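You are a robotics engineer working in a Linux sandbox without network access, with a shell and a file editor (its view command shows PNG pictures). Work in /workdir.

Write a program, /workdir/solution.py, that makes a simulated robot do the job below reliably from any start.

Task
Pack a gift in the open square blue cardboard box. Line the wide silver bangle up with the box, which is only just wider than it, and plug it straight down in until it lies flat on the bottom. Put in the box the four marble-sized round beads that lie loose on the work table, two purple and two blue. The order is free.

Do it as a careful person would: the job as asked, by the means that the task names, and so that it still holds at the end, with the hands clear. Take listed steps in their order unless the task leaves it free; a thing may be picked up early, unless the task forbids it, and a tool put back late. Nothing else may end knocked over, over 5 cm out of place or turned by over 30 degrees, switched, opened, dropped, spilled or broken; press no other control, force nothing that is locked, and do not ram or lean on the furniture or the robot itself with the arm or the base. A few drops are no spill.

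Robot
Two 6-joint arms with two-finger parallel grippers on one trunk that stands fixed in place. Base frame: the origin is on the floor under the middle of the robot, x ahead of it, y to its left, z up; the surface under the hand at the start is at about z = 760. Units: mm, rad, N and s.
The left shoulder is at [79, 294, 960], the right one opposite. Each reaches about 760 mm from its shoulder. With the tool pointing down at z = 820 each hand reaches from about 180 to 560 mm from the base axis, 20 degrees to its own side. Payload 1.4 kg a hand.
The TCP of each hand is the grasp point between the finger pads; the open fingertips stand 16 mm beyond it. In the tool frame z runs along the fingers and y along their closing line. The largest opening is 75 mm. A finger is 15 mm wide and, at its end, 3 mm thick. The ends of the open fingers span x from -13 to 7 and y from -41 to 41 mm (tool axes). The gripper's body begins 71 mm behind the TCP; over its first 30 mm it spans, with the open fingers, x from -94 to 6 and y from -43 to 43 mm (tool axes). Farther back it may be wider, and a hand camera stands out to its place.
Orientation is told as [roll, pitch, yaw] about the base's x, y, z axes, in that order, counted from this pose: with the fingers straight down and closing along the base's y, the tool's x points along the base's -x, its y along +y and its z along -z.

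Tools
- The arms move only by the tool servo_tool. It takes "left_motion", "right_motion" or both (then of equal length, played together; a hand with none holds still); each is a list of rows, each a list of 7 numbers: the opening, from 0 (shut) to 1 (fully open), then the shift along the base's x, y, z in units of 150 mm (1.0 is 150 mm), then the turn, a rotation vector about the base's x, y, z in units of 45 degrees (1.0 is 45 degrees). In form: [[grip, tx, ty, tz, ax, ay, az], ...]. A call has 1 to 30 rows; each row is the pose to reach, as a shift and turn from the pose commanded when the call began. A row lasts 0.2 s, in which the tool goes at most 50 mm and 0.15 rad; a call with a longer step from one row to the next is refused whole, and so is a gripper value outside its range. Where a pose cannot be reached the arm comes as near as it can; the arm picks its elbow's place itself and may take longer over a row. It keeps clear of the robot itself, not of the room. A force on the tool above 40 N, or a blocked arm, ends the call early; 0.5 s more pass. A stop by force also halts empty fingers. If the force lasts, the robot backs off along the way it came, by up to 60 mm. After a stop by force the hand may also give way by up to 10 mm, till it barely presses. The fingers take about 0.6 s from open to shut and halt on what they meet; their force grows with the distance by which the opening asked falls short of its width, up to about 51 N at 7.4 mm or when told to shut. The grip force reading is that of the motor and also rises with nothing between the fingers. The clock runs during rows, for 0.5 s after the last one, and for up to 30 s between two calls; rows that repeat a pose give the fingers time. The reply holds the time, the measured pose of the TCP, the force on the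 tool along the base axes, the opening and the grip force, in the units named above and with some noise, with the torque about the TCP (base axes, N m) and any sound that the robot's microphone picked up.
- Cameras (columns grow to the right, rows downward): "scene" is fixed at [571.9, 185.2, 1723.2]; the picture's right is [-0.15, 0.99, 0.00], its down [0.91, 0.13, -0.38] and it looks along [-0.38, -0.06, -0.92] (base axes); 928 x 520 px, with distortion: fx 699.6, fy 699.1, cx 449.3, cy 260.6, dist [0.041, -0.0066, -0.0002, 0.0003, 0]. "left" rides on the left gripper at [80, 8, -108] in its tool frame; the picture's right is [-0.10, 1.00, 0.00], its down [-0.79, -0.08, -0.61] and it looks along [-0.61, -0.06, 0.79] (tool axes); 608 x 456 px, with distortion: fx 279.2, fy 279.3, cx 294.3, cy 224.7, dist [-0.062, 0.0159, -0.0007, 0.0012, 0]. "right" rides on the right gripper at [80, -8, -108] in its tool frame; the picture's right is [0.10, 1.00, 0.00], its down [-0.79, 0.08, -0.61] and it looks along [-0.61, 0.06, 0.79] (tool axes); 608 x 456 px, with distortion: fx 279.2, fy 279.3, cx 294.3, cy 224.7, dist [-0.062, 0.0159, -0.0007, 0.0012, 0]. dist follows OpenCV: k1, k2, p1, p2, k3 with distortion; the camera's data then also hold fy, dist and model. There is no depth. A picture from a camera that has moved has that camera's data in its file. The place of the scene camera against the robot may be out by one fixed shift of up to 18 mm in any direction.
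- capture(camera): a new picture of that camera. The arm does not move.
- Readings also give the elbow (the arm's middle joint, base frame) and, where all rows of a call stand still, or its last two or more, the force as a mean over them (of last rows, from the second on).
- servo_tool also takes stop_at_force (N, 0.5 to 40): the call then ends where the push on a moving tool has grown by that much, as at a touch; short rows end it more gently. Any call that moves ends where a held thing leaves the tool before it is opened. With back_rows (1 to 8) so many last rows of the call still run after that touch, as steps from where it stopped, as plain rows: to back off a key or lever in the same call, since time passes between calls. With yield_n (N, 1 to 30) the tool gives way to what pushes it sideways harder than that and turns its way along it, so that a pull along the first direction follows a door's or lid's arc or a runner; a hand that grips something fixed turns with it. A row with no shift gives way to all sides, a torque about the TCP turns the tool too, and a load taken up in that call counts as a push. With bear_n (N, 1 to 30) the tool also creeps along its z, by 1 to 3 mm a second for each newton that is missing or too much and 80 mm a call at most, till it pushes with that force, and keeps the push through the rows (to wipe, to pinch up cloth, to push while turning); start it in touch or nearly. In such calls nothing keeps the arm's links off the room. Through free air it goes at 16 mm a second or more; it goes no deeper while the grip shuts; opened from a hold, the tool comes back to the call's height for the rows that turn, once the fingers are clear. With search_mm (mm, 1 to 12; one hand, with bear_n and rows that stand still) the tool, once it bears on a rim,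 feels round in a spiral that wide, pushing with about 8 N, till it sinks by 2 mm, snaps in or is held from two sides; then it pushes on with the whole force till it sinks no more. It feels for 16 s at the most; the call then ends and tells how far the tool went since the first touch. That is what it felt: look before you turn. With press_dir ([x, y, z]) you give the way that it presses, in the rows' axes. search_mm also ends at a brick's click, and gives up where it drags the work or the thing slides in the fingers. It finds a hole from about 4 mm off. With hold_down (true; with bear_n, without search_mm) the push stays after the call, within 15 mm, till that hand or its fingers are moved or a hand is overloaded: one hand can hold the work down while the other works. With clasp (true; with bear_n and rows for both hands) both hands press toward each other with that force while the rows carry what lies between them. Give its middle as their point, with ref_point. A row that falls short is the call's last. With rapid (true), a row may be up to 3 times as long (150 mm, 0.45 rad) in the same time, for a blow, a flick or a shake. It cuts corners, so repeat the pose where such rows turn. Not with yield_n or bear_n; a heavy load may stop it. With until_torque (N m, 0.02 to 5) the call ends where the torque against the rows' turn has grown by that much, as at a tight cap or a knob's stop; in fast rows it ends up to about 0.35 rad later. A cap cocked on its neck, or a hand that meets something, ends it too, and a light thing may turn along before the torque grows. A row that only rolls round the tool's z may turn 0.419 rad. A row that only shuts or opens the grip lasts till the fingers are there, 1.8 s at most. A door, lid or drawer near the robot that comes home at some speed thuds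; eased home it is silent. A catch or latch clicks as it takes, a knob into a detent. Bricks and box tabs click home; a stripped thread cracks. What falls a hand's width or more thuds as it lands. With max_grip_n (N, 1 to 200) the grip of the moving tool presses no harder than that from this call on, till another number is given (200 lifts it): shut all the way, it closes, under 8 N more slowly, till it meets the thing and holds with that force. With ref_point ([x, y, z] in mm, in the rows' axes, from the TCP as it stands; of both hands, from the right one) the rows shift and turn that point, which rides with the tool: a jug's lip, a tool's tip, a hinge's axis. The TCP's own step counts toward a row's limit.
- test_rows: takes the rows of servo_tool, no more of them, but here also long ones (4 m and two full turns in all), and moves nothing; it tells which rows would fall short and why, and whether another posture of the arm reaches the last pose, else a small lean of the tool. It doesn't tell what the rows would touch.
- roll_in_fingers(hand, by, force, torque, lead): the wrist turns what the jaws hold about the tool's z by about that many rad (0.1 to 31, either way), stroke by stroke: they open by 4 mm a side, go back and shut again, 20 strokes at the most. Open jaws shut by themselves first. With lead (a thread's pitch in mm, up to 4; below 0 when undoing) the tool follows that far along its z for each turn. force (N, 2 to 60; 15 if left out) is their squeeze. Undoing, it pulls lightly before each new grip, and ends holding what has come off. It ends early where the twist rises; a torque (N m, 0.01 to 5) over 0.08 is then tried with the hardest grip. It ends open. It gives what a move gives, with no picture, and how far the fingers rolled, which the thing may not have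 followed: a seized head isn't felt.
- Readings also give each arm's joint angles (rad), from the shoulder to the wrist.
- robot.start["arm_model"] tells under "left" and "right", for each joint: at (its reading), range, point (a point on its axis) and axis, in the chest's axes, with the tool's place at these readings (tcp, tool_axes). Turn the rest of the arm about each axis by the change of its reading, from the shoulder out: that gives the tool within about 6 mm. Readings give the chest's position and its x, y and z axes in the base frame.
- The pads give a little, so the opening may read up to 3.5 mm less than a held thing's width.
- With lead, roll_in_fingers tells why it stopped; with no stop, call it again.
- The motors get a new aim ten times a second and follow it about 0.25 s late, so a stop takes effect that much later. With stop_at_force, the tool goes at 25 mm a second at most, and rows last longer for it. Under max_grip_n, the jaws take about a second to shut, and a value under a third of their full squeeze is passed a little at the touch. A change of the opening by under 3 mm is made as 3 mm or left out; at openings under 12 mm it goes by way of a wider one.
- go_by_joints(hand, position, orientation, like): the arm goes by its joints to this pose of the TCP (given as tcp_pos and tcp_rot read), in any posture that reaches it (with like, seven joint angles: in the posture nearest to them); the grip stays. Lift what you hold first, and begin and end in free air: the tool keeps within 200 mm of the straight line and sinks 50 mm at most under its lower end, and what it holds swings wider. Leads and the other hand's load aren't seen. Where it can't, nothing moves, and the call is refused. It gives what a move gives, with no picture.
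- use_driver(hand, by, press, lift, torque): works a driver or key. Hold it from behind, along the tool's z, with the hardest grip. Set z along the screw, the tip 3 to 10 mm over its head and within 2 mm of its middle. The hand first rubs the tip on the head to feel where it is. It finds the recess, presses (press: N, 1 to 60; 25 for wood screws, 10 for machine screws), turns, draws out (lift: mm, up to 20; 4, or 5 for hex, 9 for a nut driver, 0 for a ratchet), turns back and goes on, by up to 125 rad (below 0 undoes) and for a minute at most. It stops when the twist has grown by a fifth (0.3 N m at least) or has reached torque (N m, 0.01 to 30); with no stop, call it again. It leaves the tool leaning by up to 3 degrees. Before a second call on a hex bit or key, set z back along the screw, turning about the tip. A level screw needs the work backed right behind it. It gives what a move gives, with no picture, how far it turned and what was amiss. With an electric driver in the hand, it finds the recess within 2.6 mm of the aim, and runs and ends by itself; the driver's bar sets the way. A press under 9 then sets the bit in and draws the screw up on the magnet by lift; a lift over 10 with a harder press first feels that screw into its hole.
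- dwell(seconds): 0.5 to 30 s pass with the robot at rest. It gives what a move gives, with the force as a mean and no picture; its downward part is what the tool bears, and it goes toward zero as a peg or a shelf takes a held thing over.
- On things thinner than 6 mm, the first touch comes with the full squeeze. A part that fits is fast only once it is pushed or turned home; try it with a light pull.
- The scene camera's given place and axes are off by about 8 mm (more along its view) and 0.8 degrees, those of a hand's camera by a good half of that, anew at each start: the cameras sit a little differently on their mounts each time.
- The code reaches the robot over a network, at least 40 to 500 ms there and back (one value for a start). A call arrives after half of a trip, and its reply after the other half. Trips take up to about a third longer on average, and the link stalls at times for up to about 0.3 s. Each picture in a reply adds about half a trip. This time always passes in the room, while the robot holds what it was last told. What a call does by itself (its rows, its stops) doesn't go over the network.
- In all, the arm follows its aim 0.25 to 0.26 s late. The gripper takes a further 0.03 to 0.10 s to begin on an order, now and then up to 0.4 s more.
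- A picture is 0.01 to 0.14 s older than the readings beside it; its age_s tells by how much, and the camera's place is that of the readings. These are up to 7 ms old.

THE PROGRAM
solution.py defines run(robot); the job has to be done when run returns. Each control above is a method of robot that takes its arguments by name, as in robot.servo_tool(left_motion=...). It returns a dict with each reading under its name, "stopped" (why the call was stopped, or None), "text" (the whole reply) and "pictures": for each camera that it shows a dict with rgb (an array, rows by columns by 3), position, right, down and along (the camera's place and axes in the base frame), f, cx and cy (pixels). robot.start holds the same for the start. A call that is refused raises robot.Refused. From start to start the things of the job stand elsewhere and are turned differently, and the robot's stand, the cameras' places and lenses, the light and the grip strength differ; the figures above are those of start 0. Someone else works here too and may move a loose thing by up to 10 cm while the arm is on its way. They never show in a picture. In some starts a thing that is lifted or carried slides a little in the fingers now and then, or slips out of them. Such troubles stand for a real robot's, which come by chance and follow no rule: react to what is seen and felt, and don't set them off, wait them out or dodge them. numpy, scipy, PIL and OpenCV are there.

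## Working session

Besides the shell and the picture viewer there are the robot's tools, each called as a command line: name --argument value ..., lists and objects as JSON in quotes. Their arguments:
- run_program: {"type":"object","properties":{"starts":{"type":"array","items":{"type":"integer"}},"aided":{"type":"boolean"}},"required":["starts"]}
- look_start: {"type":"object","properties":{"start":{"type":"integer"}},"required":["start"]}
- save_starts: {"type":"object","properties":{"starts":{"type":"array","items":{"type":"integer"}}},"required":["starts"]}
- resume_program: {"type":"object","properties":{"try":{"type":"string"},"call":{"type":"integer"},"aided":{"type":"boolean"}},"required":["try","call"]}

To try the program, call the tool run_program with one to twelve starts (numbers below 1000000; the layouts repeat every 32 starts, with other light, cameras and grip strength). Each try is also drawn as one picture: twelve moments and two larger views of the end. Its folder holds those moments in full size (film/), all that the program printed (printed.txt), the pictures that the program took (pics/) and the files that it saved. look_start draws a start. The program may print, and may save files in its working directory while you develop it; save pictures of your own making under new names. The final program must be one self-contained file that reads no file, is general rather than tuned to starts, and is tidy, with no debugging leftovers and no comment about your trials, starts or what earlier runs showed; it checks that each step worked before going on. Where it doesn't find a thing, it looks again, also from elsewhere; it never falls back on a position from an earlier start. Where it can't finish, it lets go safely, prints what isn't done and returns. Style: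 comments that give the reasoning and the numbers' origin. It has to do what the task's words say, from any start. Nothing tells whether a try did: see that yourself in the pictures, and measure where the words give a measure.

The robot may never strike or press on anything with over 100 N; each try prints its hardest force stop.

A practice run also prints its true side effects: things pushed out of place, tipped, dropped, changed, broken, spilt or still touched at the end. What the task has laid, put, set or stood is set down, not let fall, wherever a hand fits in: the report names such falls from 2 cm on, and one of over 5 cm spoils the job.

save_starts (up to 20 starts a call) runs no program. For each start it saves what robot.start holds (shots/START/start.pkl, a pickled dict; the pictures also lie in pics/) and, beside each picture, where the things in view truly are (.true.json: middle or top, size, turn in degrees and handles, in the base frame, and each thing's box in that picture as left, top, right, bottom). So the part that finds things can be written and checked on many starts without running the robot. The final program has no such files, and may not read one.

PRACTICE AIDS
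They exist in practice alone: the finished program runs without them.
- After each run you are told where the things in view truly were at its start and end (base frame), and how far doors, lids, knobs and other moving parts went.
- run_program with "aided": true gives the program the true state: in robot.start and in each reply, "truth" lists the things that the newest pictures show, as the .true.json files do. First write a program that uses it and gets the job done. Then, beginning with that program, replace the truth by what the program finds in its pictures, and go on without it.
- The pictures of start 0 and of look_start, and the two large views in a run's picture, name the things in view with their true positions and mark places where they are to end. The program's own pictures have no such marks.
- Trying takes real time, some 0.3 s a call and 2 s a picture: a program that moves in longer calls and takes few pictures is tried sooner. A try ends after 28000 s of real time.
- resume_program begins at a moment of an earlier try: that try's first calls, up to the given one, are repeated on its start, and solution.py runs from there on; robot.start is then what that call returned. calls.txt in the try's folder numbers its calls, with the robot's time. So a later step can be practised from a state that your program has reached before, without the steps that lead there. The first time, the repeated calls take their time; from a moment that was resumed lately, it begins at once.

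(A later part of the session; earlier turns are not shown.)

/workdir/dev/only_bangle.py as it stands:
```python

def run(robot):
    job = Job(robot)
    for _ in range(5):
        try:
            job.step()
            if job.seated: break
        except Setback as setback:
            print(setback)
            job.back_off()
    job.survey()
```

```bash
cd /workdir/dev && wc -l p*.py trace.py only_bangle.py && cat p1_head.py && cat p3_arm.py
```

```text
   68 p1_head.py
  459 p2_vision.py
  242 p3_arm.py
  520 p4_job.py
   77 trace.py
   11 only_bangle.py
 1377 total
"""Pack the gift box: plug the bangle in, then set the four beads down inside it.

The arms' readings are off by millimetres and degrees, so they only bring a hand near a thing.
The last stretch is steered by that hand's own camera, which sees the thing and the fingertips
together.  Units are mm, rad and N; "base" and "tool" are the frames of the robot's description.
"""
from collections import namedtuple

import cv2
import numpy as np
from scipy.ndimage import gaussian_filter1d, map_coordinates
from scipy.optimize import least_squares
from scipy.spatial.transform import Rotation

# The things' sizes.
TABLE_Z = 760.0
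BOX_HALF, BOX_HEIGHT, BOX_FLOOR = 39.7, 26.0, 4.0
BANGLE_OUTER, BANGLE_INNER, BANGLE_HEIGHT = 35.5, 32.5, 18.0
BANGLE_RIM = 33.0            # radius of the glinting line along its top
BEAD_RADIUS = 8.0
BEAD_COUNT = 4

# The gripper, in tool axes.  A finger is a right triangle: its edge on the camera's side runs
# straight along z, and the corner at the end of that edge is what the camera sees as the tip.
OPENING = 75.0
TIP_X, TIP_Z, TIP_WIDTH, TIP_THICKNESS = 7.0, 16.0, 11.6, 3.0
FINGER_FLARE = 0.87          # how much wider a finger gets for each mm from its tip
TOOL_DOWN = np.diag([-1.0, 1.0, -1.0])

# Where loose things are looked for: all that the arms reach over the table.
WORK_X, WORK_Y = (200.0, 680.0), (-600.0, 600.0)

UP = np.array([0.0, 0.0, 1.0])
DEG = np.pi / 180


def turn(vector):
    """Rotation matrix of a rotation vector."""
    return cv2.Rodrigues(np.asarray(vector, float))[0]


def turn_vector(matrix):
    return Rotation.from_matrix(matrix).as_rotvec()


def nearest_rotation(matrix):
    """Axes are reported with few decimals; this makes them orthonormal again."""
    u, _, v = np.linalg.svd(np.asarray(matrix, float))
    return u @ v


def unit(vector):
    return vector / np.linalg.norm(vector, axis=-1, keepdims=True)


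def gap(a, b):
    """Distance between two points as seen from above."""
    return float(np.hypot(a[0] - b[0], a[1] - b[1]))


def wrap(angle):
    return (angle + np.pi) % (2 * np.pi) - np.pi


def in_work_area(point):
    return WORK_X[0] < point[0] < WORK_X[1] and WORK_Y[0] < point[1] < WORK_Y[1]




# -------------------------------------------------------------------------------------- arms

class Setback(Exception):
    """A step did not work out; the job goes on from a fresh look at the table."""


def hand_axes(heading, tilt):
    """Tool axes whose fingers lean by `tilt` toward `heading`; the closing line is level."""
    return turn(UP * heading) @ turn([0.0, -tilt, 0.0]) @ TOOL_DOWN


def finger_section(width, side, z):
    """Corners of a finger's cross-section at `z` along the tool."""
    thickness = np.interp(z, FINGER_OUTLINE[:5, 2], FINGER_OUTLINE[:5, 1])
    far = TIP_X - TIP_WIDTH - FINGER_FLARE * (TIP_Z - z)
    return np.array([[x, side * (width / 2 + y), z]
                     for x, y in ((TIP_X, 0), (TIP_X, thickness), (far, TIP_THICKNESS), (far, 0))])


class Chain:
    """An arm's six joints, from the robot's own model of it."""

    def __init__(self, start, side):
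        model = start["arm_model"][side]
        chest, frame = np.array(start["chest position"]), nearest_rotation(np.transpose(start["chest axes"]))
        self.used = np.any(model["axis"], axis=1)
        self.rest, self.limits = np.array(model["at"])[self.used], np.array(model["range"])[self.used]
        self.pivots = np.array(model["point"])[self.used] @ frame.T + chest
        self.hinges = unit(np.array(model["axis"])[self.used] @ frame.T)
        self.place = frame @ model["tcp"] + chest
        self.axes = frame @ nearest_rotation(np.transpose(model["tool_axes"]))

    def swing(self, joints):
        """How far the first joint has turned the arm's plane."""
        return turn(self.hinges[0] * (joints[0] - self.rest[0]))

    def forward(self, joints, lean):
        """The tool's place, axes and Jacobian.  `lean` is the turn from its axes as read to its
        true ones.  That comes from the wrist: so it swings with the arm's plane, and it shifts
        the TCP as the hand tilts away from upright."""
        rotation, shift, hinges, pivots = np.eye(3), np.zeros(3), [], []
        for hinge, pivot, angle in zip(self.hinges, self.pivots, joints - self.rest):
            hinges.append(rotation @ hinge)
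            pivots.append(rotation @ pivot + shift)
            rotation = rotation @ turn(hinge * angle)
            shift = pivots[-1] - rotation @ pivot
        place = rotation @ self.place + shift
        jacobian = np.hstack([np.cross(hinges, place - np.array(pivots)), hinges]).T
        change, hand = turn(self.swing(joints) @ lean), place - pivots[3]
        tilted = hand + UP * np.linalg.norm(hand)
        return place + change @ tilted - tilted, change @ rotation @ self.axes, jacobian

    def solve(self, place, axes, lean, joints):
        """The joints for a pose, searched from `joints`, and the miss (1 rad counts as 200 mm)."""
        weights = np.repeat([1.0, 200.0], 3)
        for _ in range(25):
            now_place, now_axes, jacobian = self.forward(joints, lean)
            miss = np.r_[place - now_place, turn_vector(axes @ now_axes.T)] * weights
            if np.abs(miss).max() < 0.02:
                break
            jacobian = jacobian * weights[:, None]
            step = np.linalg.solve(jacobian.T @ jacobian + 25 * np.eye(6), jacobian.T @ miss)
            joints = np.clip(joints + step * min(1.0, 0.4 / np.abs(step).max()), *self.limits.T)
        return joints, np.abs(miss).max()


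AS_READ = np.zeros(3)
# Friction holds each joint until its command is about this far ahead (rad).
DEAD_BAND = np.array([2.5, 11.0, 6.5, 4.5, 3.0, 3.5]) / 1000
ROW_TIME, ROW_SHIFT, ROW_TURN, MOST_ROWS = 0.2, 150.0, 45 * DEG, 30


class Arm:
    """One arm with its gripper and camera.  Its poses are the readings, turned by `lean`."""

    def __init__(self, robot, side):
        self.robot, self.side = robot, side
        self.chain = Chain(robot.start, side)
        self.lean = AS_READ
        self.levelled = False
        self.table = TABLE_Z                 # the table's height by this arm's readings, where it last looked
        self.table_at_box = TABLE_Z
        self.opening = OPENING               # as asked; `width` is as read
        self.read(robot.start)
        self.command = self.aim = self.joints
        picture = robot.start["pictures"][side]
        self.mount = self.nominal_mount = (self.axes.T @ (picture["position"] - self.place),
                                           self.axes.T @ camera_axes(picture))
        self.mount_fits = []
        self.refine_mount(picture)

    def read(self, reply):
        # The joints are told to 1 mrad, which is 0.5 mm; the TCP's place is told finer.
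        joints = np.array(reply[f"{self.side}_joint angles"])[self.chain.used]
        axes = self.chain.forward(joints, AS_READ)[1]
        self.joints = self.chain.solve(np.array(reply[f"{self.side}_tcp_pos"]), axes, AS_READ, joints)[0]
        self.place, self.axes, _ = self.chain.forward(self.joints, self.lean)
        self.width = reply[f"{self.side}_width"]

    def point(self, in_tool):
        return in_tool @ self.axes.T + self.place

    def bearing(self, place):
        """The direction from the arm's first joint to a place."""
        return np.arctan2(*(place - self.chain.pivots[0])[1::-1])

    def can_reach(self, place, axes):
        """With 0.1 rad to spare in each joint, and the elbow short of its stretched pose."""
        joints = self.chain.rest.copy()
        joints[0] += self.chain.hinges[0, 2] * wrap(self.bearing(place) - self.bearing(self.chain.place))
        joints, miss = self.chain.solve(place, axes, self.lean, joints)
        low, high = self.chain.limits.T
        return miss < 0.5 and np.all((joints > low + 0.1) & (joints < high - 0.1)) and joints[2] > 0.85

    def is_clear(self, place, axes):
        """Whether the robot itself leaves room for this pose."""
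        row = self.row(self.joints, self.chain.solve(place, axes, self.lean, self.joints)[0])
        return f"{self.side} hand would fall short" not in self.robot.test_rows(**{f"{self.side}_motion": [row]})

    def row(self, begin, end):
        (place, axes, _), (new_place, new_axes, _) = (self.chain.forward(q, AS_READ) for q in (begin, end))
        return np.r_[self.opening / OPENING, (new_place - place) / ROW_SHIFT,
                     turn_vector(new_axes @ axes.T) / ROW_TURN].tolist()

    def path(self, place, axes, speed):
        """One pose a row along a straight line, eased in and out over two rows.  The hand's yaw
        counts from the arm's bearing, so that the wrist never takes the way past its end."""
        angles = [Rotation.from_matrix(a @ TOOL_DOWN).as_euler("xyz") for a in (self.axes, axes)]
        for each, where in zip(angles, (self.place, place)):
            each[2] = wrap(each[2] - self.bearing(where))
        swing = abs(self.bearing(place) - self.bearing(self.place)) + np.linalg.norm(angles[1] - angles[0])
        count = np.ceil(max(np.linalg.norm(place - self.place) / (speed * ROW_TIME), swing / 0.12))
        steps = np.convolve(np.ones(max(int(count), 1)), np.ones(3 if count > 2 else 2))
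        for share in np.cumsum(steps) / steps.sum():
            where = self.place + share * (place - self.place)
            between = angles[0] + share * (angles[1] - angles[0]) + UP * self.bearing(where)
            yield where, Rotation.from_euler("xyz", between).as_matrix() @ TOOL_DOWN

    def move(self, place, axes, speed, **options):
        """Moves the TCP on a straight line.  Returns why the robot stopped early, or None.

        A joint that turns back first has to cross its dead band, worth up to 10 mm at the hand.
        So each joint's command is led by that band in the way that the joint is to go."""
        joints, lead, commands = self.joints, self.command - self.joints, [self.command]
        for pose in self.path(place, axes, speed):
            previous, joints = joints, self.chain.solve(*pose, self.lean, joints)[0]
            lead = np.clip(lead + 12 * (joints - previous), -DEAD_BAND, DEAD_BAND)
            step = self.row(commands[-1], joints + lead)
            # A row may go 50 mm and 0.15 rad at most.
            parts = 1 + int(max(np.linalg.norm(step[1:4]) * ROW_SHIFT / 47, np.linalg.norm(step[4:]) * ROW_TURN / 0.14))
            commands += list(np.linspace(commands[-1], joints + lead, parts + 1)[1:])
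        self.aim = joints
        for first in range(1, len(commands), MOST_ROWS):
            stopped = self.follow(commands[first:first + MOST_ROWS], **options)
            if stopped:
                return stopped
        return None

    def follow(self, commands, **options):
        stopped = self.send([self.row(self.command, command) for command in commands], **options)
        # After a stop the robot takes the tool's pose as its command.
        self.command = self.joints if stopped else commands[-1]
        return stopped

    def send(self, rows, **options):
        try:
            reply = self.robot.servo_tool(**{f"{self.side}_motion": rows}, **options)
        except self.robot.Refused as refusal:
            raise Setback(f"the {self.side} arm refused a move: {refusal}") from refusal
        self.read(reply)
        return reply["stopped"]

    def go(self, place, axes, speed=180.0, within=5.0):
        """Moves through free air, and on until the readings are `within` mm of the aim."""
        for _ in range(4):
            stopped = self.move(place, axes, speed)
            if stopped:
                raise Setback(f"the {self.side} arm was stopped: {stopped}")
            miss = np.linalg.norm(self.place - place)
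            # About 1 mm a way is chance.  A larger miss would come again, so it is booked as a
            # shift of the command, which the next rows take back.
            self.command = self.command + (0.8 if miss > 4 else 0.25) * (self.joints - self.aim)
            if miss < within:
                return
        if miss > 12:
            raise Setback(f"the {self.side} arm can't get to {place.round()}")

    def touch_down(self, place, axes):
        """Goes down through `place` until the fingertips rest on the table, and notes its height.

        Friction blurs the force reading, but the arm is soft (about 1 N a mm), so falling short
        of the aim is a sure and gentle sign of a touch."""
        for beyond in (8.0, 16.0, 24.0):
            self.move(place - UP * beyond, axes, 40.0)
            if self.place[2] > place[2] - beyond + 4.5:
                self.follow([self.joints])
                self.table = self.point(np.array([TIP_X, 0.0, TIP_Z]))[2]
                return
        raise Setback(f"the {self.side} hand doesn't meet the table")

    def set_opening(self, opening, **options):
        self.opening = opening
        self.send([[opening / OPENING] + [0.0] * 6], **options)

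    def refine_mount(self, picture):
        """Wide open fingers are the best ruler for the camera's mount; the median of a few
        pictures keeps a dark background in one of them from spoiling it."""
        place, axes = self.nominal_mount
        if self.width > OPENING - 2 and len(self.mount_fits) < 5:
            new_place, new_axes, seen = fit_mount(picture, self.width, place, axes)
            if seen > 0.5:
                self.mount_fits.append(np.r_[new_place - place, turn_vector(new_axes @ axes.T)])
                change = np.median(self.mount_fits, 0)
                self.mount = place + change[:3], turn(change[3:]) @ axes

    def look(self):
        picture = self.robot.capture(camera=self.side)["pictures"][self.side]
        self.refine_mount(picture)
        return self.view(picture)

    def view(self, picture):
        view = View(picture, self.point(self.mount[0]), self.axes @ self.mount[1], self.table)
        for side in (-1, 1):
            for ends in ((16, 3), (3, -11), (-11, -38), (-38, -60)):
                view.cover(self.point(np.vstack([finger_section(self.width, side, z) for z in ends])), 2)
        view.cover(self.point(np.array([[x, y, -71] for x in (-94, 6) for y in (-60, 60)])), 4)
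        return view

    def level_by(self, box):
        """The box stands flat, so whatever lean it shows is the error of this arm's readings.
        Takes that out, and returns the box as the arm now sees it."""
        place, axes = self.place, self.axes
        self.lean = self.lean + self.chain.swing(self.joints).T @ np.cross(box.axes[:, 2], UP)
        self.place, self.axes, _ = self.chain.forward(self.joints, self.lean)
        change = self.axes @ axes.T
        box = Box(self.place + change @ (box.place - place), change @ box.axes, box.seen)
        self.table = self.table_at_box = box.place[2]
        self.levelled = True
        return box
```

```bash
cd /workdir/dev && cat p4_job.py
```

```text
# --------------------------------------------------------------------------------------- job

HOVER = 55.0                 # over a thing for the first look: safe even if the readings are 20 mm off
CARRY = 40.0                 # a carried thing's underside: over the box's walls, but no higher than need be
PARK = np.array([240.0, 515.0, 950.0])       # the left hand's; out of the scene camera's way
MOVED_AT_MOST = 140.0        # someone may move a thing by 100 mm, and the cameras may disagree by 40
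# A lean of 15 degrees suits the fingers' shape and the camera; more of it lengthens the reach.
TILTS = np.array([15, 10, 20, 5, 25, 0, 30, 35]) * DEG
SWERVES = np.array([0, 25, -25, 50, -50, 75, -75, 100, -100]) * DEG
MOST_TILT_IN_BOX = 26 * DEG  # beyond this the camera sees too little into the box
BEAD_OPENING, INSIDE_OPENING = 34.0, 26.0
GRIP_DEPTH = 12.0            # how far the tips reach into the bangle
MOST_STEPS = 30

# What a hand holds: its kind, a point of it (tool axes) and how high that is over its underside,
# its axis (tool axes), and the opening that it was gripped at.
Load = namedtuple("Load", "kind point height axis width")


def tilt_of(axes):
    return np.arccos(np.clip(-axes[2, 2], -1, 1))


def pinch_point(axes, x, depth):
    """The point between the fingers, at `x` in tool axes, that is `depth` over their tips."""
    return np.array([x, 0.0, TIP_Z + (depth + (TIP_X - x) * axes[2, 0]) / axes[2, 2]])


def bead_pinch(axes):
    """Where a bead's middle is to be when the tips rest on the table."""
    return pinch_point(axes, 0.0, BEAD_RADIUS)


def bangle_pinch(axes):
    """Where the middle of the bangle's top is to be, so that both edges of each finger's back
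    meet its wall.  That follows from the fingers' shape: x = -2.5 upright, +0.5 at 25 degrees."""
    return pinch_point(axes, -2.5 + 3.0 * tilt_of(axes) / (25 * DEG), GRIP_DEPTH)


def finger_points(width):
    """Points on the edges of the fingers' last 40 mm, in tool axes."""
    return np.vstack([finger_section(width, side, z) for side in (-1, 1) for z in range(16, -25, -4)])


def stances(arm, place, tilts=TILTS, swerves=SWERVES):
    """Tool axes, best first, with which an arm can work at a place on the table and over it."""
    for swerve in swerves:
        for tilt in tilts:
            axes = hand_axes(arm.bearing(place) + swerve, tilt)
            if all(arm.can_reach(np.r_[place[:2], TABLE_Z + height], axes) for height in (75, 10)):
                yield axes


class Job:
    """Keeps a rough map of the things and does one step at a time, each from a fresh look."""

    def __init__(self, robot):
        self.robot = robot
        self.arms = [Arm(robot, "left"), Arm(robot, "right")]
        self.arm = None                      # the arm at work; the map is as that arm sees things
        self.load = None
        self.box, self.bangle, self.beads = None, None, []
        self.scene = None                    # the last survey's picture, until something goes wrong
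        self.seated = False
        self.packed = 0

    # ---- finding things

    def survey(self):
        self.park()
        self.scene = View(self.robot.capture(camera="scene")["pictures"]["scene"])
        self.box = find_box(self.scene, DEG, 10.0, least_seen=0.5)
        ring = None if self.seated else find_bangle(self.scene, 0.45, self.scene.place, np.inf)
        self.bangle = ring.place if ring else None
        self.beads = self.loose(find_beads(self.scene))

    def loose(self, beads):
        return [bead.place for bead in beads if self.box is None or not self.in_box(bead.place)]

    def in_box(self, place):
        return np.abs((place - self.box.place) @ self.box.axes)[:2].max() < BOX_HALF

    def sweep(self, found):
        """Looks over the table with the hands' cameras until `found(view)` is content."""
        for arm, outward in zip(self.arms, (1, -1)):
            self.park()
            for radius, bearing in ((400, 45), (400, 15), (400, -15), (400, -45), (260, -45), (260, 0), (260, 45)):
                heading = outward * bearing * DEG
                place = np.r_[arm.chain.pivots[0, :2] + radius * np.array([np.cos(heading), np.sin(heading)]), TABLE_Z + 150]
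                if arm.is_clear(place, hand_axes(heading, 0.0)):
                    arm.go(place, hand_axes(heading, 0.0))
                    if found(arm.look()):
                        return

    def notes_box(self, view):
        self.box = find_box(view, 4 * DEG, 15.0)
        return self.box is not None

    def notes_bangle(self, view):
        ring = find_bangle(view, 0.38, view.place, 350.0)
        self.bangle = ring.place if ring else None
        return ring is not None

    def notes_beads(self, view):
        self.beads = self.loose(find_beads(view))
        return bool(self.beads)

    def see_box(self, view, least_seen=0.75):
        """Measures the box in a picture of the working hand, and levels that arm by it."""
        arm = self.arm
        spread = (1.5 if arm.levelled else 5.0) * DEG
        expected = np.r_[self.box.place[:2], arm.table_at_box]
        box = (arm.levelled and fit_box(view, expected, self.box.axes, spread, 6.0)) or find_box(view, spread, 15.0, least_seen)
        if box is None or np.arccos(box.axes[2, 2]) > 3 * spread:
            return False
        self.box = arm.level_by(box)
        return True

    def look_at_box(self):
        """From 90 mm up with open fingers; from farther back if the box is out of reach."""
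        arm = self.arm
        arm.set_opening(OPENING)
        back = unit((arm.chain.pivots[0] - self.box.place) * [1, 1, 0])
        for distance, height in ((0, 90), (40, 90), (80, 110), (120, 130), (170, 130)):
            place = self.box.place + back * distance + UP * height
            poses = (hand_axes(arm.bearing(place), tilt) for tilt in TILTS[:5])
            axes = next((axes for axes in poses if arm.can_reach(place, axes)), None)
            if axes is not None:
                arm.go(place, axes)
                view = arm.look()
                if self.see_box(view, 0.5):              # the bangle may stick out and hide a part
                    return view
        raise Setback(f"the {arm.side} hand doesn't see the box")

    # ---- moving about

    def rise(self, arm, height):
        if arm.place[2] < arm.table + height - 5:
            arm.go(np.r_[arm.place[:2], arm.table + height], arm.axes, 80.0, 6.0)

    def park(self, but=None):
        for arm, outward in zip(self.arms, (1, -1)):
            place = PARK * [1, outward, 1]
            if arm is not but and gap(arm.place, place) > 30:
                self.rise(arm, HOVER + BEAD_RADIUS)
                arm.go(place, hand_axes(outward * 50 * DEG, 0.0), within=12.0)
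        self.arm = None

    def take_over(self, arm):
        """Brings an arm to work, and shifts the map by how differently it sees the box."""
        self.park(but=arm)
        self.arm, before = arm, self.box.place
        if not arm.levelled:
            self.look_at_box()
        self.look_at_box()
        shift = self.box.place - before
        if gap(before, self.box.place) < 45:
            self.beads = [bead + shift for bead in self.beads]
            self.bangle = None if self.bangle is None else self.bangle + shift

    def room(self, points, but):
        """The least distance from these points to the box and the loose things, but for one."""
        outside = np.abs((points - self.box.place) @ self.box.axes - UP * BOX_HEIGHT / 2) - [BOX_HALF, BOX_HALF, BOX_HEIGHT / 2]
        distances = [np.linalg.norm(np.maximum(outside, 0), axis=1) + np.minimum(outside.max(1), 0)]
        distances += [np.linalg.norm(points - bead, axis=1) - BEAD_RADIUS for bead in self.beads if gap(bead, but) > 1]
        return np.min(distances)

    def stance_at(self, arm, place, tilts=TILTS):
        """The best way to get fingers and camera to a loose thing, or None."""
        best, most = None, -np.inf
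        for axes in stances(arm, place, tilts):
            camera = arm.mount[0]
            points = np.vstack([finger_points(BEAD_OPENING), np.linspace(camera, bead_pinch(axes), 20)[:-2],
                                camera + 25 * np.vstack([np.eye(3), -np.eye(3)])])
            room = min(self.room((points - bead_pinch(axes)) @ axes.T + place, place), 6.0)
            if room > most and arm.is_clear(place, axes):
                best, most = axes, room
                if room == 6.0:
                    break
        return best

    def plan(self, places, same_tilt):
        """Chooses a thing and an arm.  Returns them, the stance there, and the stance at the box,
        which is None if that arm can only hand the thing on to the other."""
        def effort(option):
            reach = max(gap(option[0].chain.pivots[0], place) for place in (option[1], self.box.place))
            return max(reach, 500.0), option[0] is not self.arm, reach

        options = sorted(((arm, place) for arm in self.arms for place in places), key=effort)
        in_box = TILTS[TILTS < MOST_TILT_IN_BOX]
        if same_tilt:
            in_box = np.sort(in_box)
        for arm, place in options:
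            for at_box in stances(arm, self.box.place, in_box, SWERVES[:3]):
                axes = self.stance_at(arm, place, [tilt_of(at_box)] if same_tilt else TILTS)
                if axes is not None:
                    return arm, place, axes, at_box
                if not same_tilt:
                    break
        for arm, place in sorted(options, key=lambda option: gap(option[0].chain.pivots[0], option[1])):
            axes = self.stance_at(arm, place)
            if axes is not None:
                return arm, place, axes, None
        raise Setback("neither arm reaches what is left")

    def free_spot(self):
        """A bare place on the table that both arms reach with ease."""
        def room(spot):
            ring = np.vstack([circle(spot, UP, radius, 24) for radius in (0, 20, 40, 55)])
            bare = is_plain(self.scene.sample(self.scene.pixel(ring), self.scene.tint)).mean()
            return min(self.room(ring, ring[0] + 1000), 25.0) - 100 * (1 - bare)

        spots = [np.array([x, y, TABLE_Z]) for x in range(390, 461, 14) for y in range(-140, 141, 14)]
        return max(spots, key=lambda spot: room(spot) - 0.1 * max(gap(spot, arm.chain.pivots[0]) for arm in self.arms))

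    # ---- holding things

    def check_hold(self):
        if abs(self.arm.width - self.load.width) > 7:
            kind, self.load = self.load.kind, None
            raise Setback(f"the {kind} has left the fingers")

    def over(self, place, rise, axes):
        """Where the TCP has to be for the load's underside to be `rise` over a place."""
        return place + UP * (rise + self.load.height) - axes @ self.load.point

    def carry(self, place, rise, axes, within):
        self.arm.go(self.over(place, rise, axes), axes, 100.0, within)
        self.check_hold()

    def let_go(self):
        """A bead is let go by 3 mm a side, so that the fingers don't sweep its neighbours off."""
        arm, load, self.load = self.arm, self.load, None
        arm.set_opening(load.width + (7 if load.kind == "bead" else -16))
        self.rise(arm, HOVER + BEAD_RADIUS)

    def put_down(self, spot, axes):
        """Sets the load down on the bare table."""
        arm = self.arm
        spot = np.r_[spot[:2], arm.table]
        self.carry(spot, CARRY, axes, 4.0)
        arm.move(self.over(spot, -20.0, axes), axes, 25.0, stop_at_force=8.0)
        self.let_go()

    def hand_on(self, axes):
        spot = self.free_spot()
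        self.put_down(spot, hand_axes(self.arm.bearing(spot), tilt_of(axes)))
        self.scene = None

    # ---- the bangle

    def see_bangle(self, near, within, least_score):
        ring = find_bangle(self.arm.look(), least_score, near, within)
        if ring is None:
            raise Setback("the bangle isn't where it was seen")
        return ring.place

    def bangle_on_table(self, near):
        """Once the table has been touched its height is known, so one picture places the bangle."""
        start = np.r_[near[:2], self.arm.table + BANGLE_HEIGHT]
        starts = [start + step * unit(self.arm.axes[:, 0] * [1, 1, 0]) for step in (0, -4, 4)]
        ring = best_rim(self.arm.look(), starts, 0.7 * DEG, (6.0, 6.0, 0.3))
        if ring is None:
            raise Setback("the bangle isn't round the fingers")
        return ring.place

    def spread(self):
        """Grips the bangle from inside, which leaves the gripping faces 44 to 52 mm apart."""
        self.arm.set_opening(OPENING, max_grip_n=200.0)
        if not 40 < self.arm.width < 58:
            self.arm.set_opening(INSIDE_OPENING)
            raise Setback("the fingers didn't catch the bangle")

    def take_bangle(self, axes):
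        """Takes it from inside: the box leaves no room for fingers outside it, and a grip on one
        wall alone would push it in askew."""
        arm, pinch = self.arm, bangle_pinch(axes)
        arm.go(self.bangle + UP * HOVER - axes @ pinch, axes)
        before, self.bangle = self.bangle, self.see_bangle(self.bangle, MOVED_AT_MOST, 0.3)
        if gap(before, self.bangle) > 30:
            return False
        arm.table = self.bangle[2] - BANGLE_HEIGHT
        arm.go(self.bangle + UP * 25 - axes @ pinch, axes, 60.0)
        top = self.see_bangle(self.bangle, 25.0, 0.25)
        arm.set_opening(INSIDE_OPENING)
        arm.move(top - axes @ pinch, axes, 60.0)
        arm.touch_down(top - UP * (BANGLE_HEIGHT - GRIP_DEPTH) - axes @ pinch, axes)
        top = self.bangle_on_table(top)
        # Tips that rub on the table while they spread would drag the hand aside.
        for _ in range(3):
            arm.go(top - axes @ pinch, axes, 30.0, np.inf)
            top = self.bangle_on_table(top)
            if np.abs((top - arm.point(pinch)) @ arm.axes).max() < 2.5:
                break
        self.spread()
        top = self.bangle_on_table(top - arm.axes[:, 1] * ((top - arm.place) @ arm.axes[:, 1]))
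        self.load = self.gripped = Load("bangle", arm.axes.T @ (top - arm.place), BANGLE_HEIGHT, arm.axes.T @ UP, arm.width)
        self.origin = top, axes
        arm.go(arm.place + UP * CARRY, axes, 60.0)
        self.check_hold()
        return True

    def see_held_bangle(self):
        """Takes a picture, measures how the bangle sits in the fingers, and hides it from other fits.
        How far off it is shows poorly, so any shift since the grip counts as a downward slide."""
        arm, view = self.arm, self.arm.look()
        starts = [arm.point(self.gripped.point) - UP * slide for slide in (0, 4, 8)]
        ring = best_rim(view, starts, 2 * DEG, (0.3, 0.3, 3.0), arm.axes @ self.gripped.axis)
        if ring is not None:
            self.load = self.load._replace(point=arm.axes.T @ (ring.place - arm.place), axis=arm.axes.T @ ring.axis)
        top = circle(arm.point(self.load.point), arm.axes @ self.load.axis, BANGLE_RIM, 24)
        bottom = top - arm.axes @ self.load.axis * BANGLE_HEIGHT
        for i in range(24):
            view.cover(np.array([top[i], top[i - 1], bottom[i], bottom[i - 1]]), 5)
        return view

    def bangle_against(self, box):
        """How far the held bangle is off a box's axis, and how high its underside is over the rim."""
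        middle = (self.arm.point(self.load.point - self.load.axis * BANGLE_HEIGHT / 2) - box.place) @ box.axes
        return np.linalg.norm(middle[:2]), middle[2] - BANGLE_HEIGHT / 2 - BOX_HEIGHT

    def line_up(self, axes):
        """Brings the bangle to within about 1 mm of the box's middle, just over its rim.  Each
        correction also goes down a little, so that no joint has to turn back for the plunge."""
        for _ in range(4):
            self.carry(self.box.place, CARRY, axes, 5.0)
            for over_rim in (9.0, 6.0, 4.0, 2.5, None):
                if not self.see_box(self.see_held_bangle()):
                    raise Setback("the box isn't to be seen under the bangle")
                miss, height = self.bangle_against(self.box)
                if height < 7 and miss < (1.0 if over_rim else 1.6):
                    return height
                if over_rim is None or miss > 10:
                    break
                self.arm.go(self.over(self.box.place, BOX_HEIGHT + over_rim, axes), axes, 30.0, np.inf)
                self.check_hold()
        raise Setback("the bangle can't be lined up with the box")

    def is_in_mouth(self, rise):
        """Whether the bangle is in the box's mouth, which the hand may have lifted by `rise`."""
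        view = self.see_held_bangle()
        boxes = [fit_box(view, self.box.place + UP * lift, self.box.axes, 4 * DEG, 20.0) for lift in {0.0, rise}]
        box = max((box for box in boxes if box), key=lambda box: box.seen, default=None)
        if box is None:
            return False
        miss, height = self.bangle_against(box)
        return miss < 2.5 and height < (0.0 if rise else -2.5) and (rise or box.axes[2, 2] > np.cos(3 * DEG))

    def plug_bangle(self, axes):
        """The box is a snug fit.  A hard push on its rim would tip it, so the bangle is first
        eased in with about 1 N for each mm of `depth`, and that is checked by eye.  In doubt the
        hand rises: if the box comes along, the bangle was in."""
        arm = self.arm
        for depth in (11.0, 16.0, 24.0):
            height = self.line_up(axes)
            arm.move(arm.place - UP * (height + depth), arm.axes, 20.0)
            self.check_hold()
            if not self.is_in_mouth(0.0):
                before = arm.place
                arm.go(before + UP * 10, axes, 30.0)
                if not self.is_in_mouth(arm.place[2] - before[2]):
                    continue
            self.push_home(axes, 24.0)
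            return
        raise Setback("the bangle doesn't find the box's mouth")

    def push_home(self, axes, force):
        """The aim lies 35 mm beyond the floor, as the soft arm needs that to build up the force."""
        self.arm.move(self.over(self.box.place, BOX_FLOOR - 35, axes), axes, 25.0, stop_at_force=force)
        self.bangle = None
        self.let_go()

    def is_seated(self):
        view = self.look_at_box()
        ring = fit_rim(view, self.box.place + UP * (BOX_FLOOR + BANGLE_HEIGHT), UP, 2 * DEG, np.array([0.3, 0.3, 5.0]))
        return ring is not None

    def pack_bangle(self):
        arm, _, axes, at_box = self.plan([self.bangle], same_tilt=True)
        if arm is not self.arm:
            self.take_over(arm)
        elif self.take_bangle(axes):
            if at_box is None:
                self.hand_on(axes)
            else:
                self.plug_bangle(at_box)
                self.seated = self.is_seated()

    # ---- the beads

    def see_bead(self, near, within):
        seen = [bead.place for bead in find_beads(self.arm.look(), least_seen=0.3)
                if gap(bead.place, near) < within and not self.in_box(bead.place)]
        if not seen:
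            raise Setback("a bead isn't where it was seen")
        return min(seen, key=lambda place: gap(place, near))

    def take_bead(self, place, axes):
        arm, pinch = self.arm, bead_pinch(axes)
        arm.set_opening(BEAD_OPENING, max_grip_n=200.0)
        arm.go(place + UP * HOVER - axes @ pinch, axes)
        bead = self.see_bead(place, MOVED_AT_MOST)
        self.beads = [other for other in self.beads if other is not place and gap(other, bead) > 2 * BEAD_RADIUS]
        if gap(bead, place) > 30:
            self.beads.append(bead)
            return False
        arm.go(bead + UP * 24 - axes @ pinch, axes, 60.0)
        bead = self.see_bead(bead, 12.0)
        for _ in range(4):
            arm.move(bead + UP * 8 - axes @ pinch, axes, 60.0)
            arm.touch_down(bead - axes @ pinch, axes)
            bead = self.see_bead(bead, 25.0)
            if gap(bead, arm.point(pinch)) < 3.0:
                break
        else:
            raise Setback("the fingers don't get round the bead")
        point = arm.axes.T @ (bead - arm.place) * [1, 0, 1]
        arm.set_opening(0.0, max_grip_n=20.0)
        # The pads give by up to 3.5 mm.
        if not 11 < arm.width < 19:
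            raise Setback("the fingers missed the bead")
        self.load = Load("bead", point, BEAD_RADIUS, UP, arm.width)
        self.origin = bead, axes
        arm.go(arm.place + UP * CARRY, axes, 80.0, 6.0)
        self.check_hold()
        return True

    def beads_in_box(self, view):
        view.table = self.box.place[2]
        return [bead.place for bead in find_beads(view, BOX_FLOOR + BEAD_RADIUS, 0.4)
                if gap(bead.place, self.box.place) < BANGLE_INNER - BEAD_RADIUS + 3]

    def best_spot(self, others, axes):
        """The place on the box's floor where bead and fingers keep clear of the bangle and best
        clear of the other beads; of equal ones the outermost, which leaves room for the next."""
        middle = self.box.place + UP * (BOX_FLOOR + BEAD_RADIUS)
        fingers = (finger_points(self.load.width + 4) - self.load.point) @ axes.T
        low = fingers[fingers[:, 2] < BANGLE_HEIGHT - BEAD_RADIUS + 2]

        def merit(offset):
            wall = BANGLE_INNER - np.linalg.norm((low + offset)[:, :2], axis=1).max()
            room = [min(gap(middle + offset, other) - 2 * BEAD_RADIUS,
                        np.linalg.norm(middle + offset + fingers - other, axis=1).min() - BEAD_RADIUS) for other in others]
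            return min(room + [8.0]) + 0.1 * np.linalg.norm(offset) + 3 * min(wall - 3, 0)

        offsets = [np.array([x, y, 0.0]) for x in range(-16, 17, 2) for y in range(-16, 17, 2)]
        return max(offsets, key=merit)

    def set_bead(self, axes):
        arm, offset = self.arm, np.zeros(3)
        for _ in range(6):
            self.carry(self.box.place + offset, CARRY if not offset.any() else BOX_HEIGHT + 5, axes, 5.0)
            view = arm.look()
            view.cover(circle(arm.point(self.load.point), unit(arm.point(self.load.point) - view.place), BEAD_RADIUS, 16), 6)
            if not self.see_box(view):
                raise Setback("the box isn't to be seen under the bead")
            if gap(arm.point(self.load.point), self.box.place) > 25:
                offset = np.zeros(3)
            elif not offset.any():
                offset = self.best_spot(self.beads_in_box(view), axes) + 1e-3
            elif gap(arm.point(self.load.point), self.box.place + offset) < 2.5:
                break
        arm.move(self.over(self.box.place + offset, BOX_FLOOR, axes), axes, 25.0, stop_at_force=12.0)
        self.check_hold()
        self.let_go()
        self.packed += 1

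    def pack_bead(self):
        arm, place, axes, at_box = self.plan(self.beads, same_tilt=False)
        if arm is not self.arm:
            self.take_over(arm)
        elif self.take_bead(place, axes):
            if at_box is None:
                self.hand_on(axes)
            else:
                self.set_bead(at_box)

    # ---- the whole

    def step(self):
        """Does the next thing that is to do.  Returns True when nothing is left."""
        if self.scene is None:
            self.survey()
        if self.box is None:
            self.sweep(self.notes_box)
        elif not self.seated and self.bangle is None:
            self.sweep(self.notes_bangle)
        elif not self.seated:
            self.pack_bangle()
        elif self.beads:
            self.pack_bead()
        else:
            if self.arm is None:
                self.take_over(min(self.arms, key=lambda arm: gap(arm.chain.pivots[0], self.box.place)))
            self.packed = len(self.beads_in_box(self.look_at_box()))
            self.survey()
            return not self.beads
        return False

    def back_off(self):
        self.scene = None
        if self.load is not None and abs(self.arm.width - self.load.width) <= 7:
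            self.rise(self.arm, CARRY + 10)
            self.put_down(*self.origin)
        self.load = None


def run(robot):
    job = Job(robot)
    for _ in range(MOST_STEPS):
        try:
            if job.step():
                break
        except Setback as setback:
            print(setback)
            job.back_off()
    job.park()
    print(job.seated, job.packed)
```

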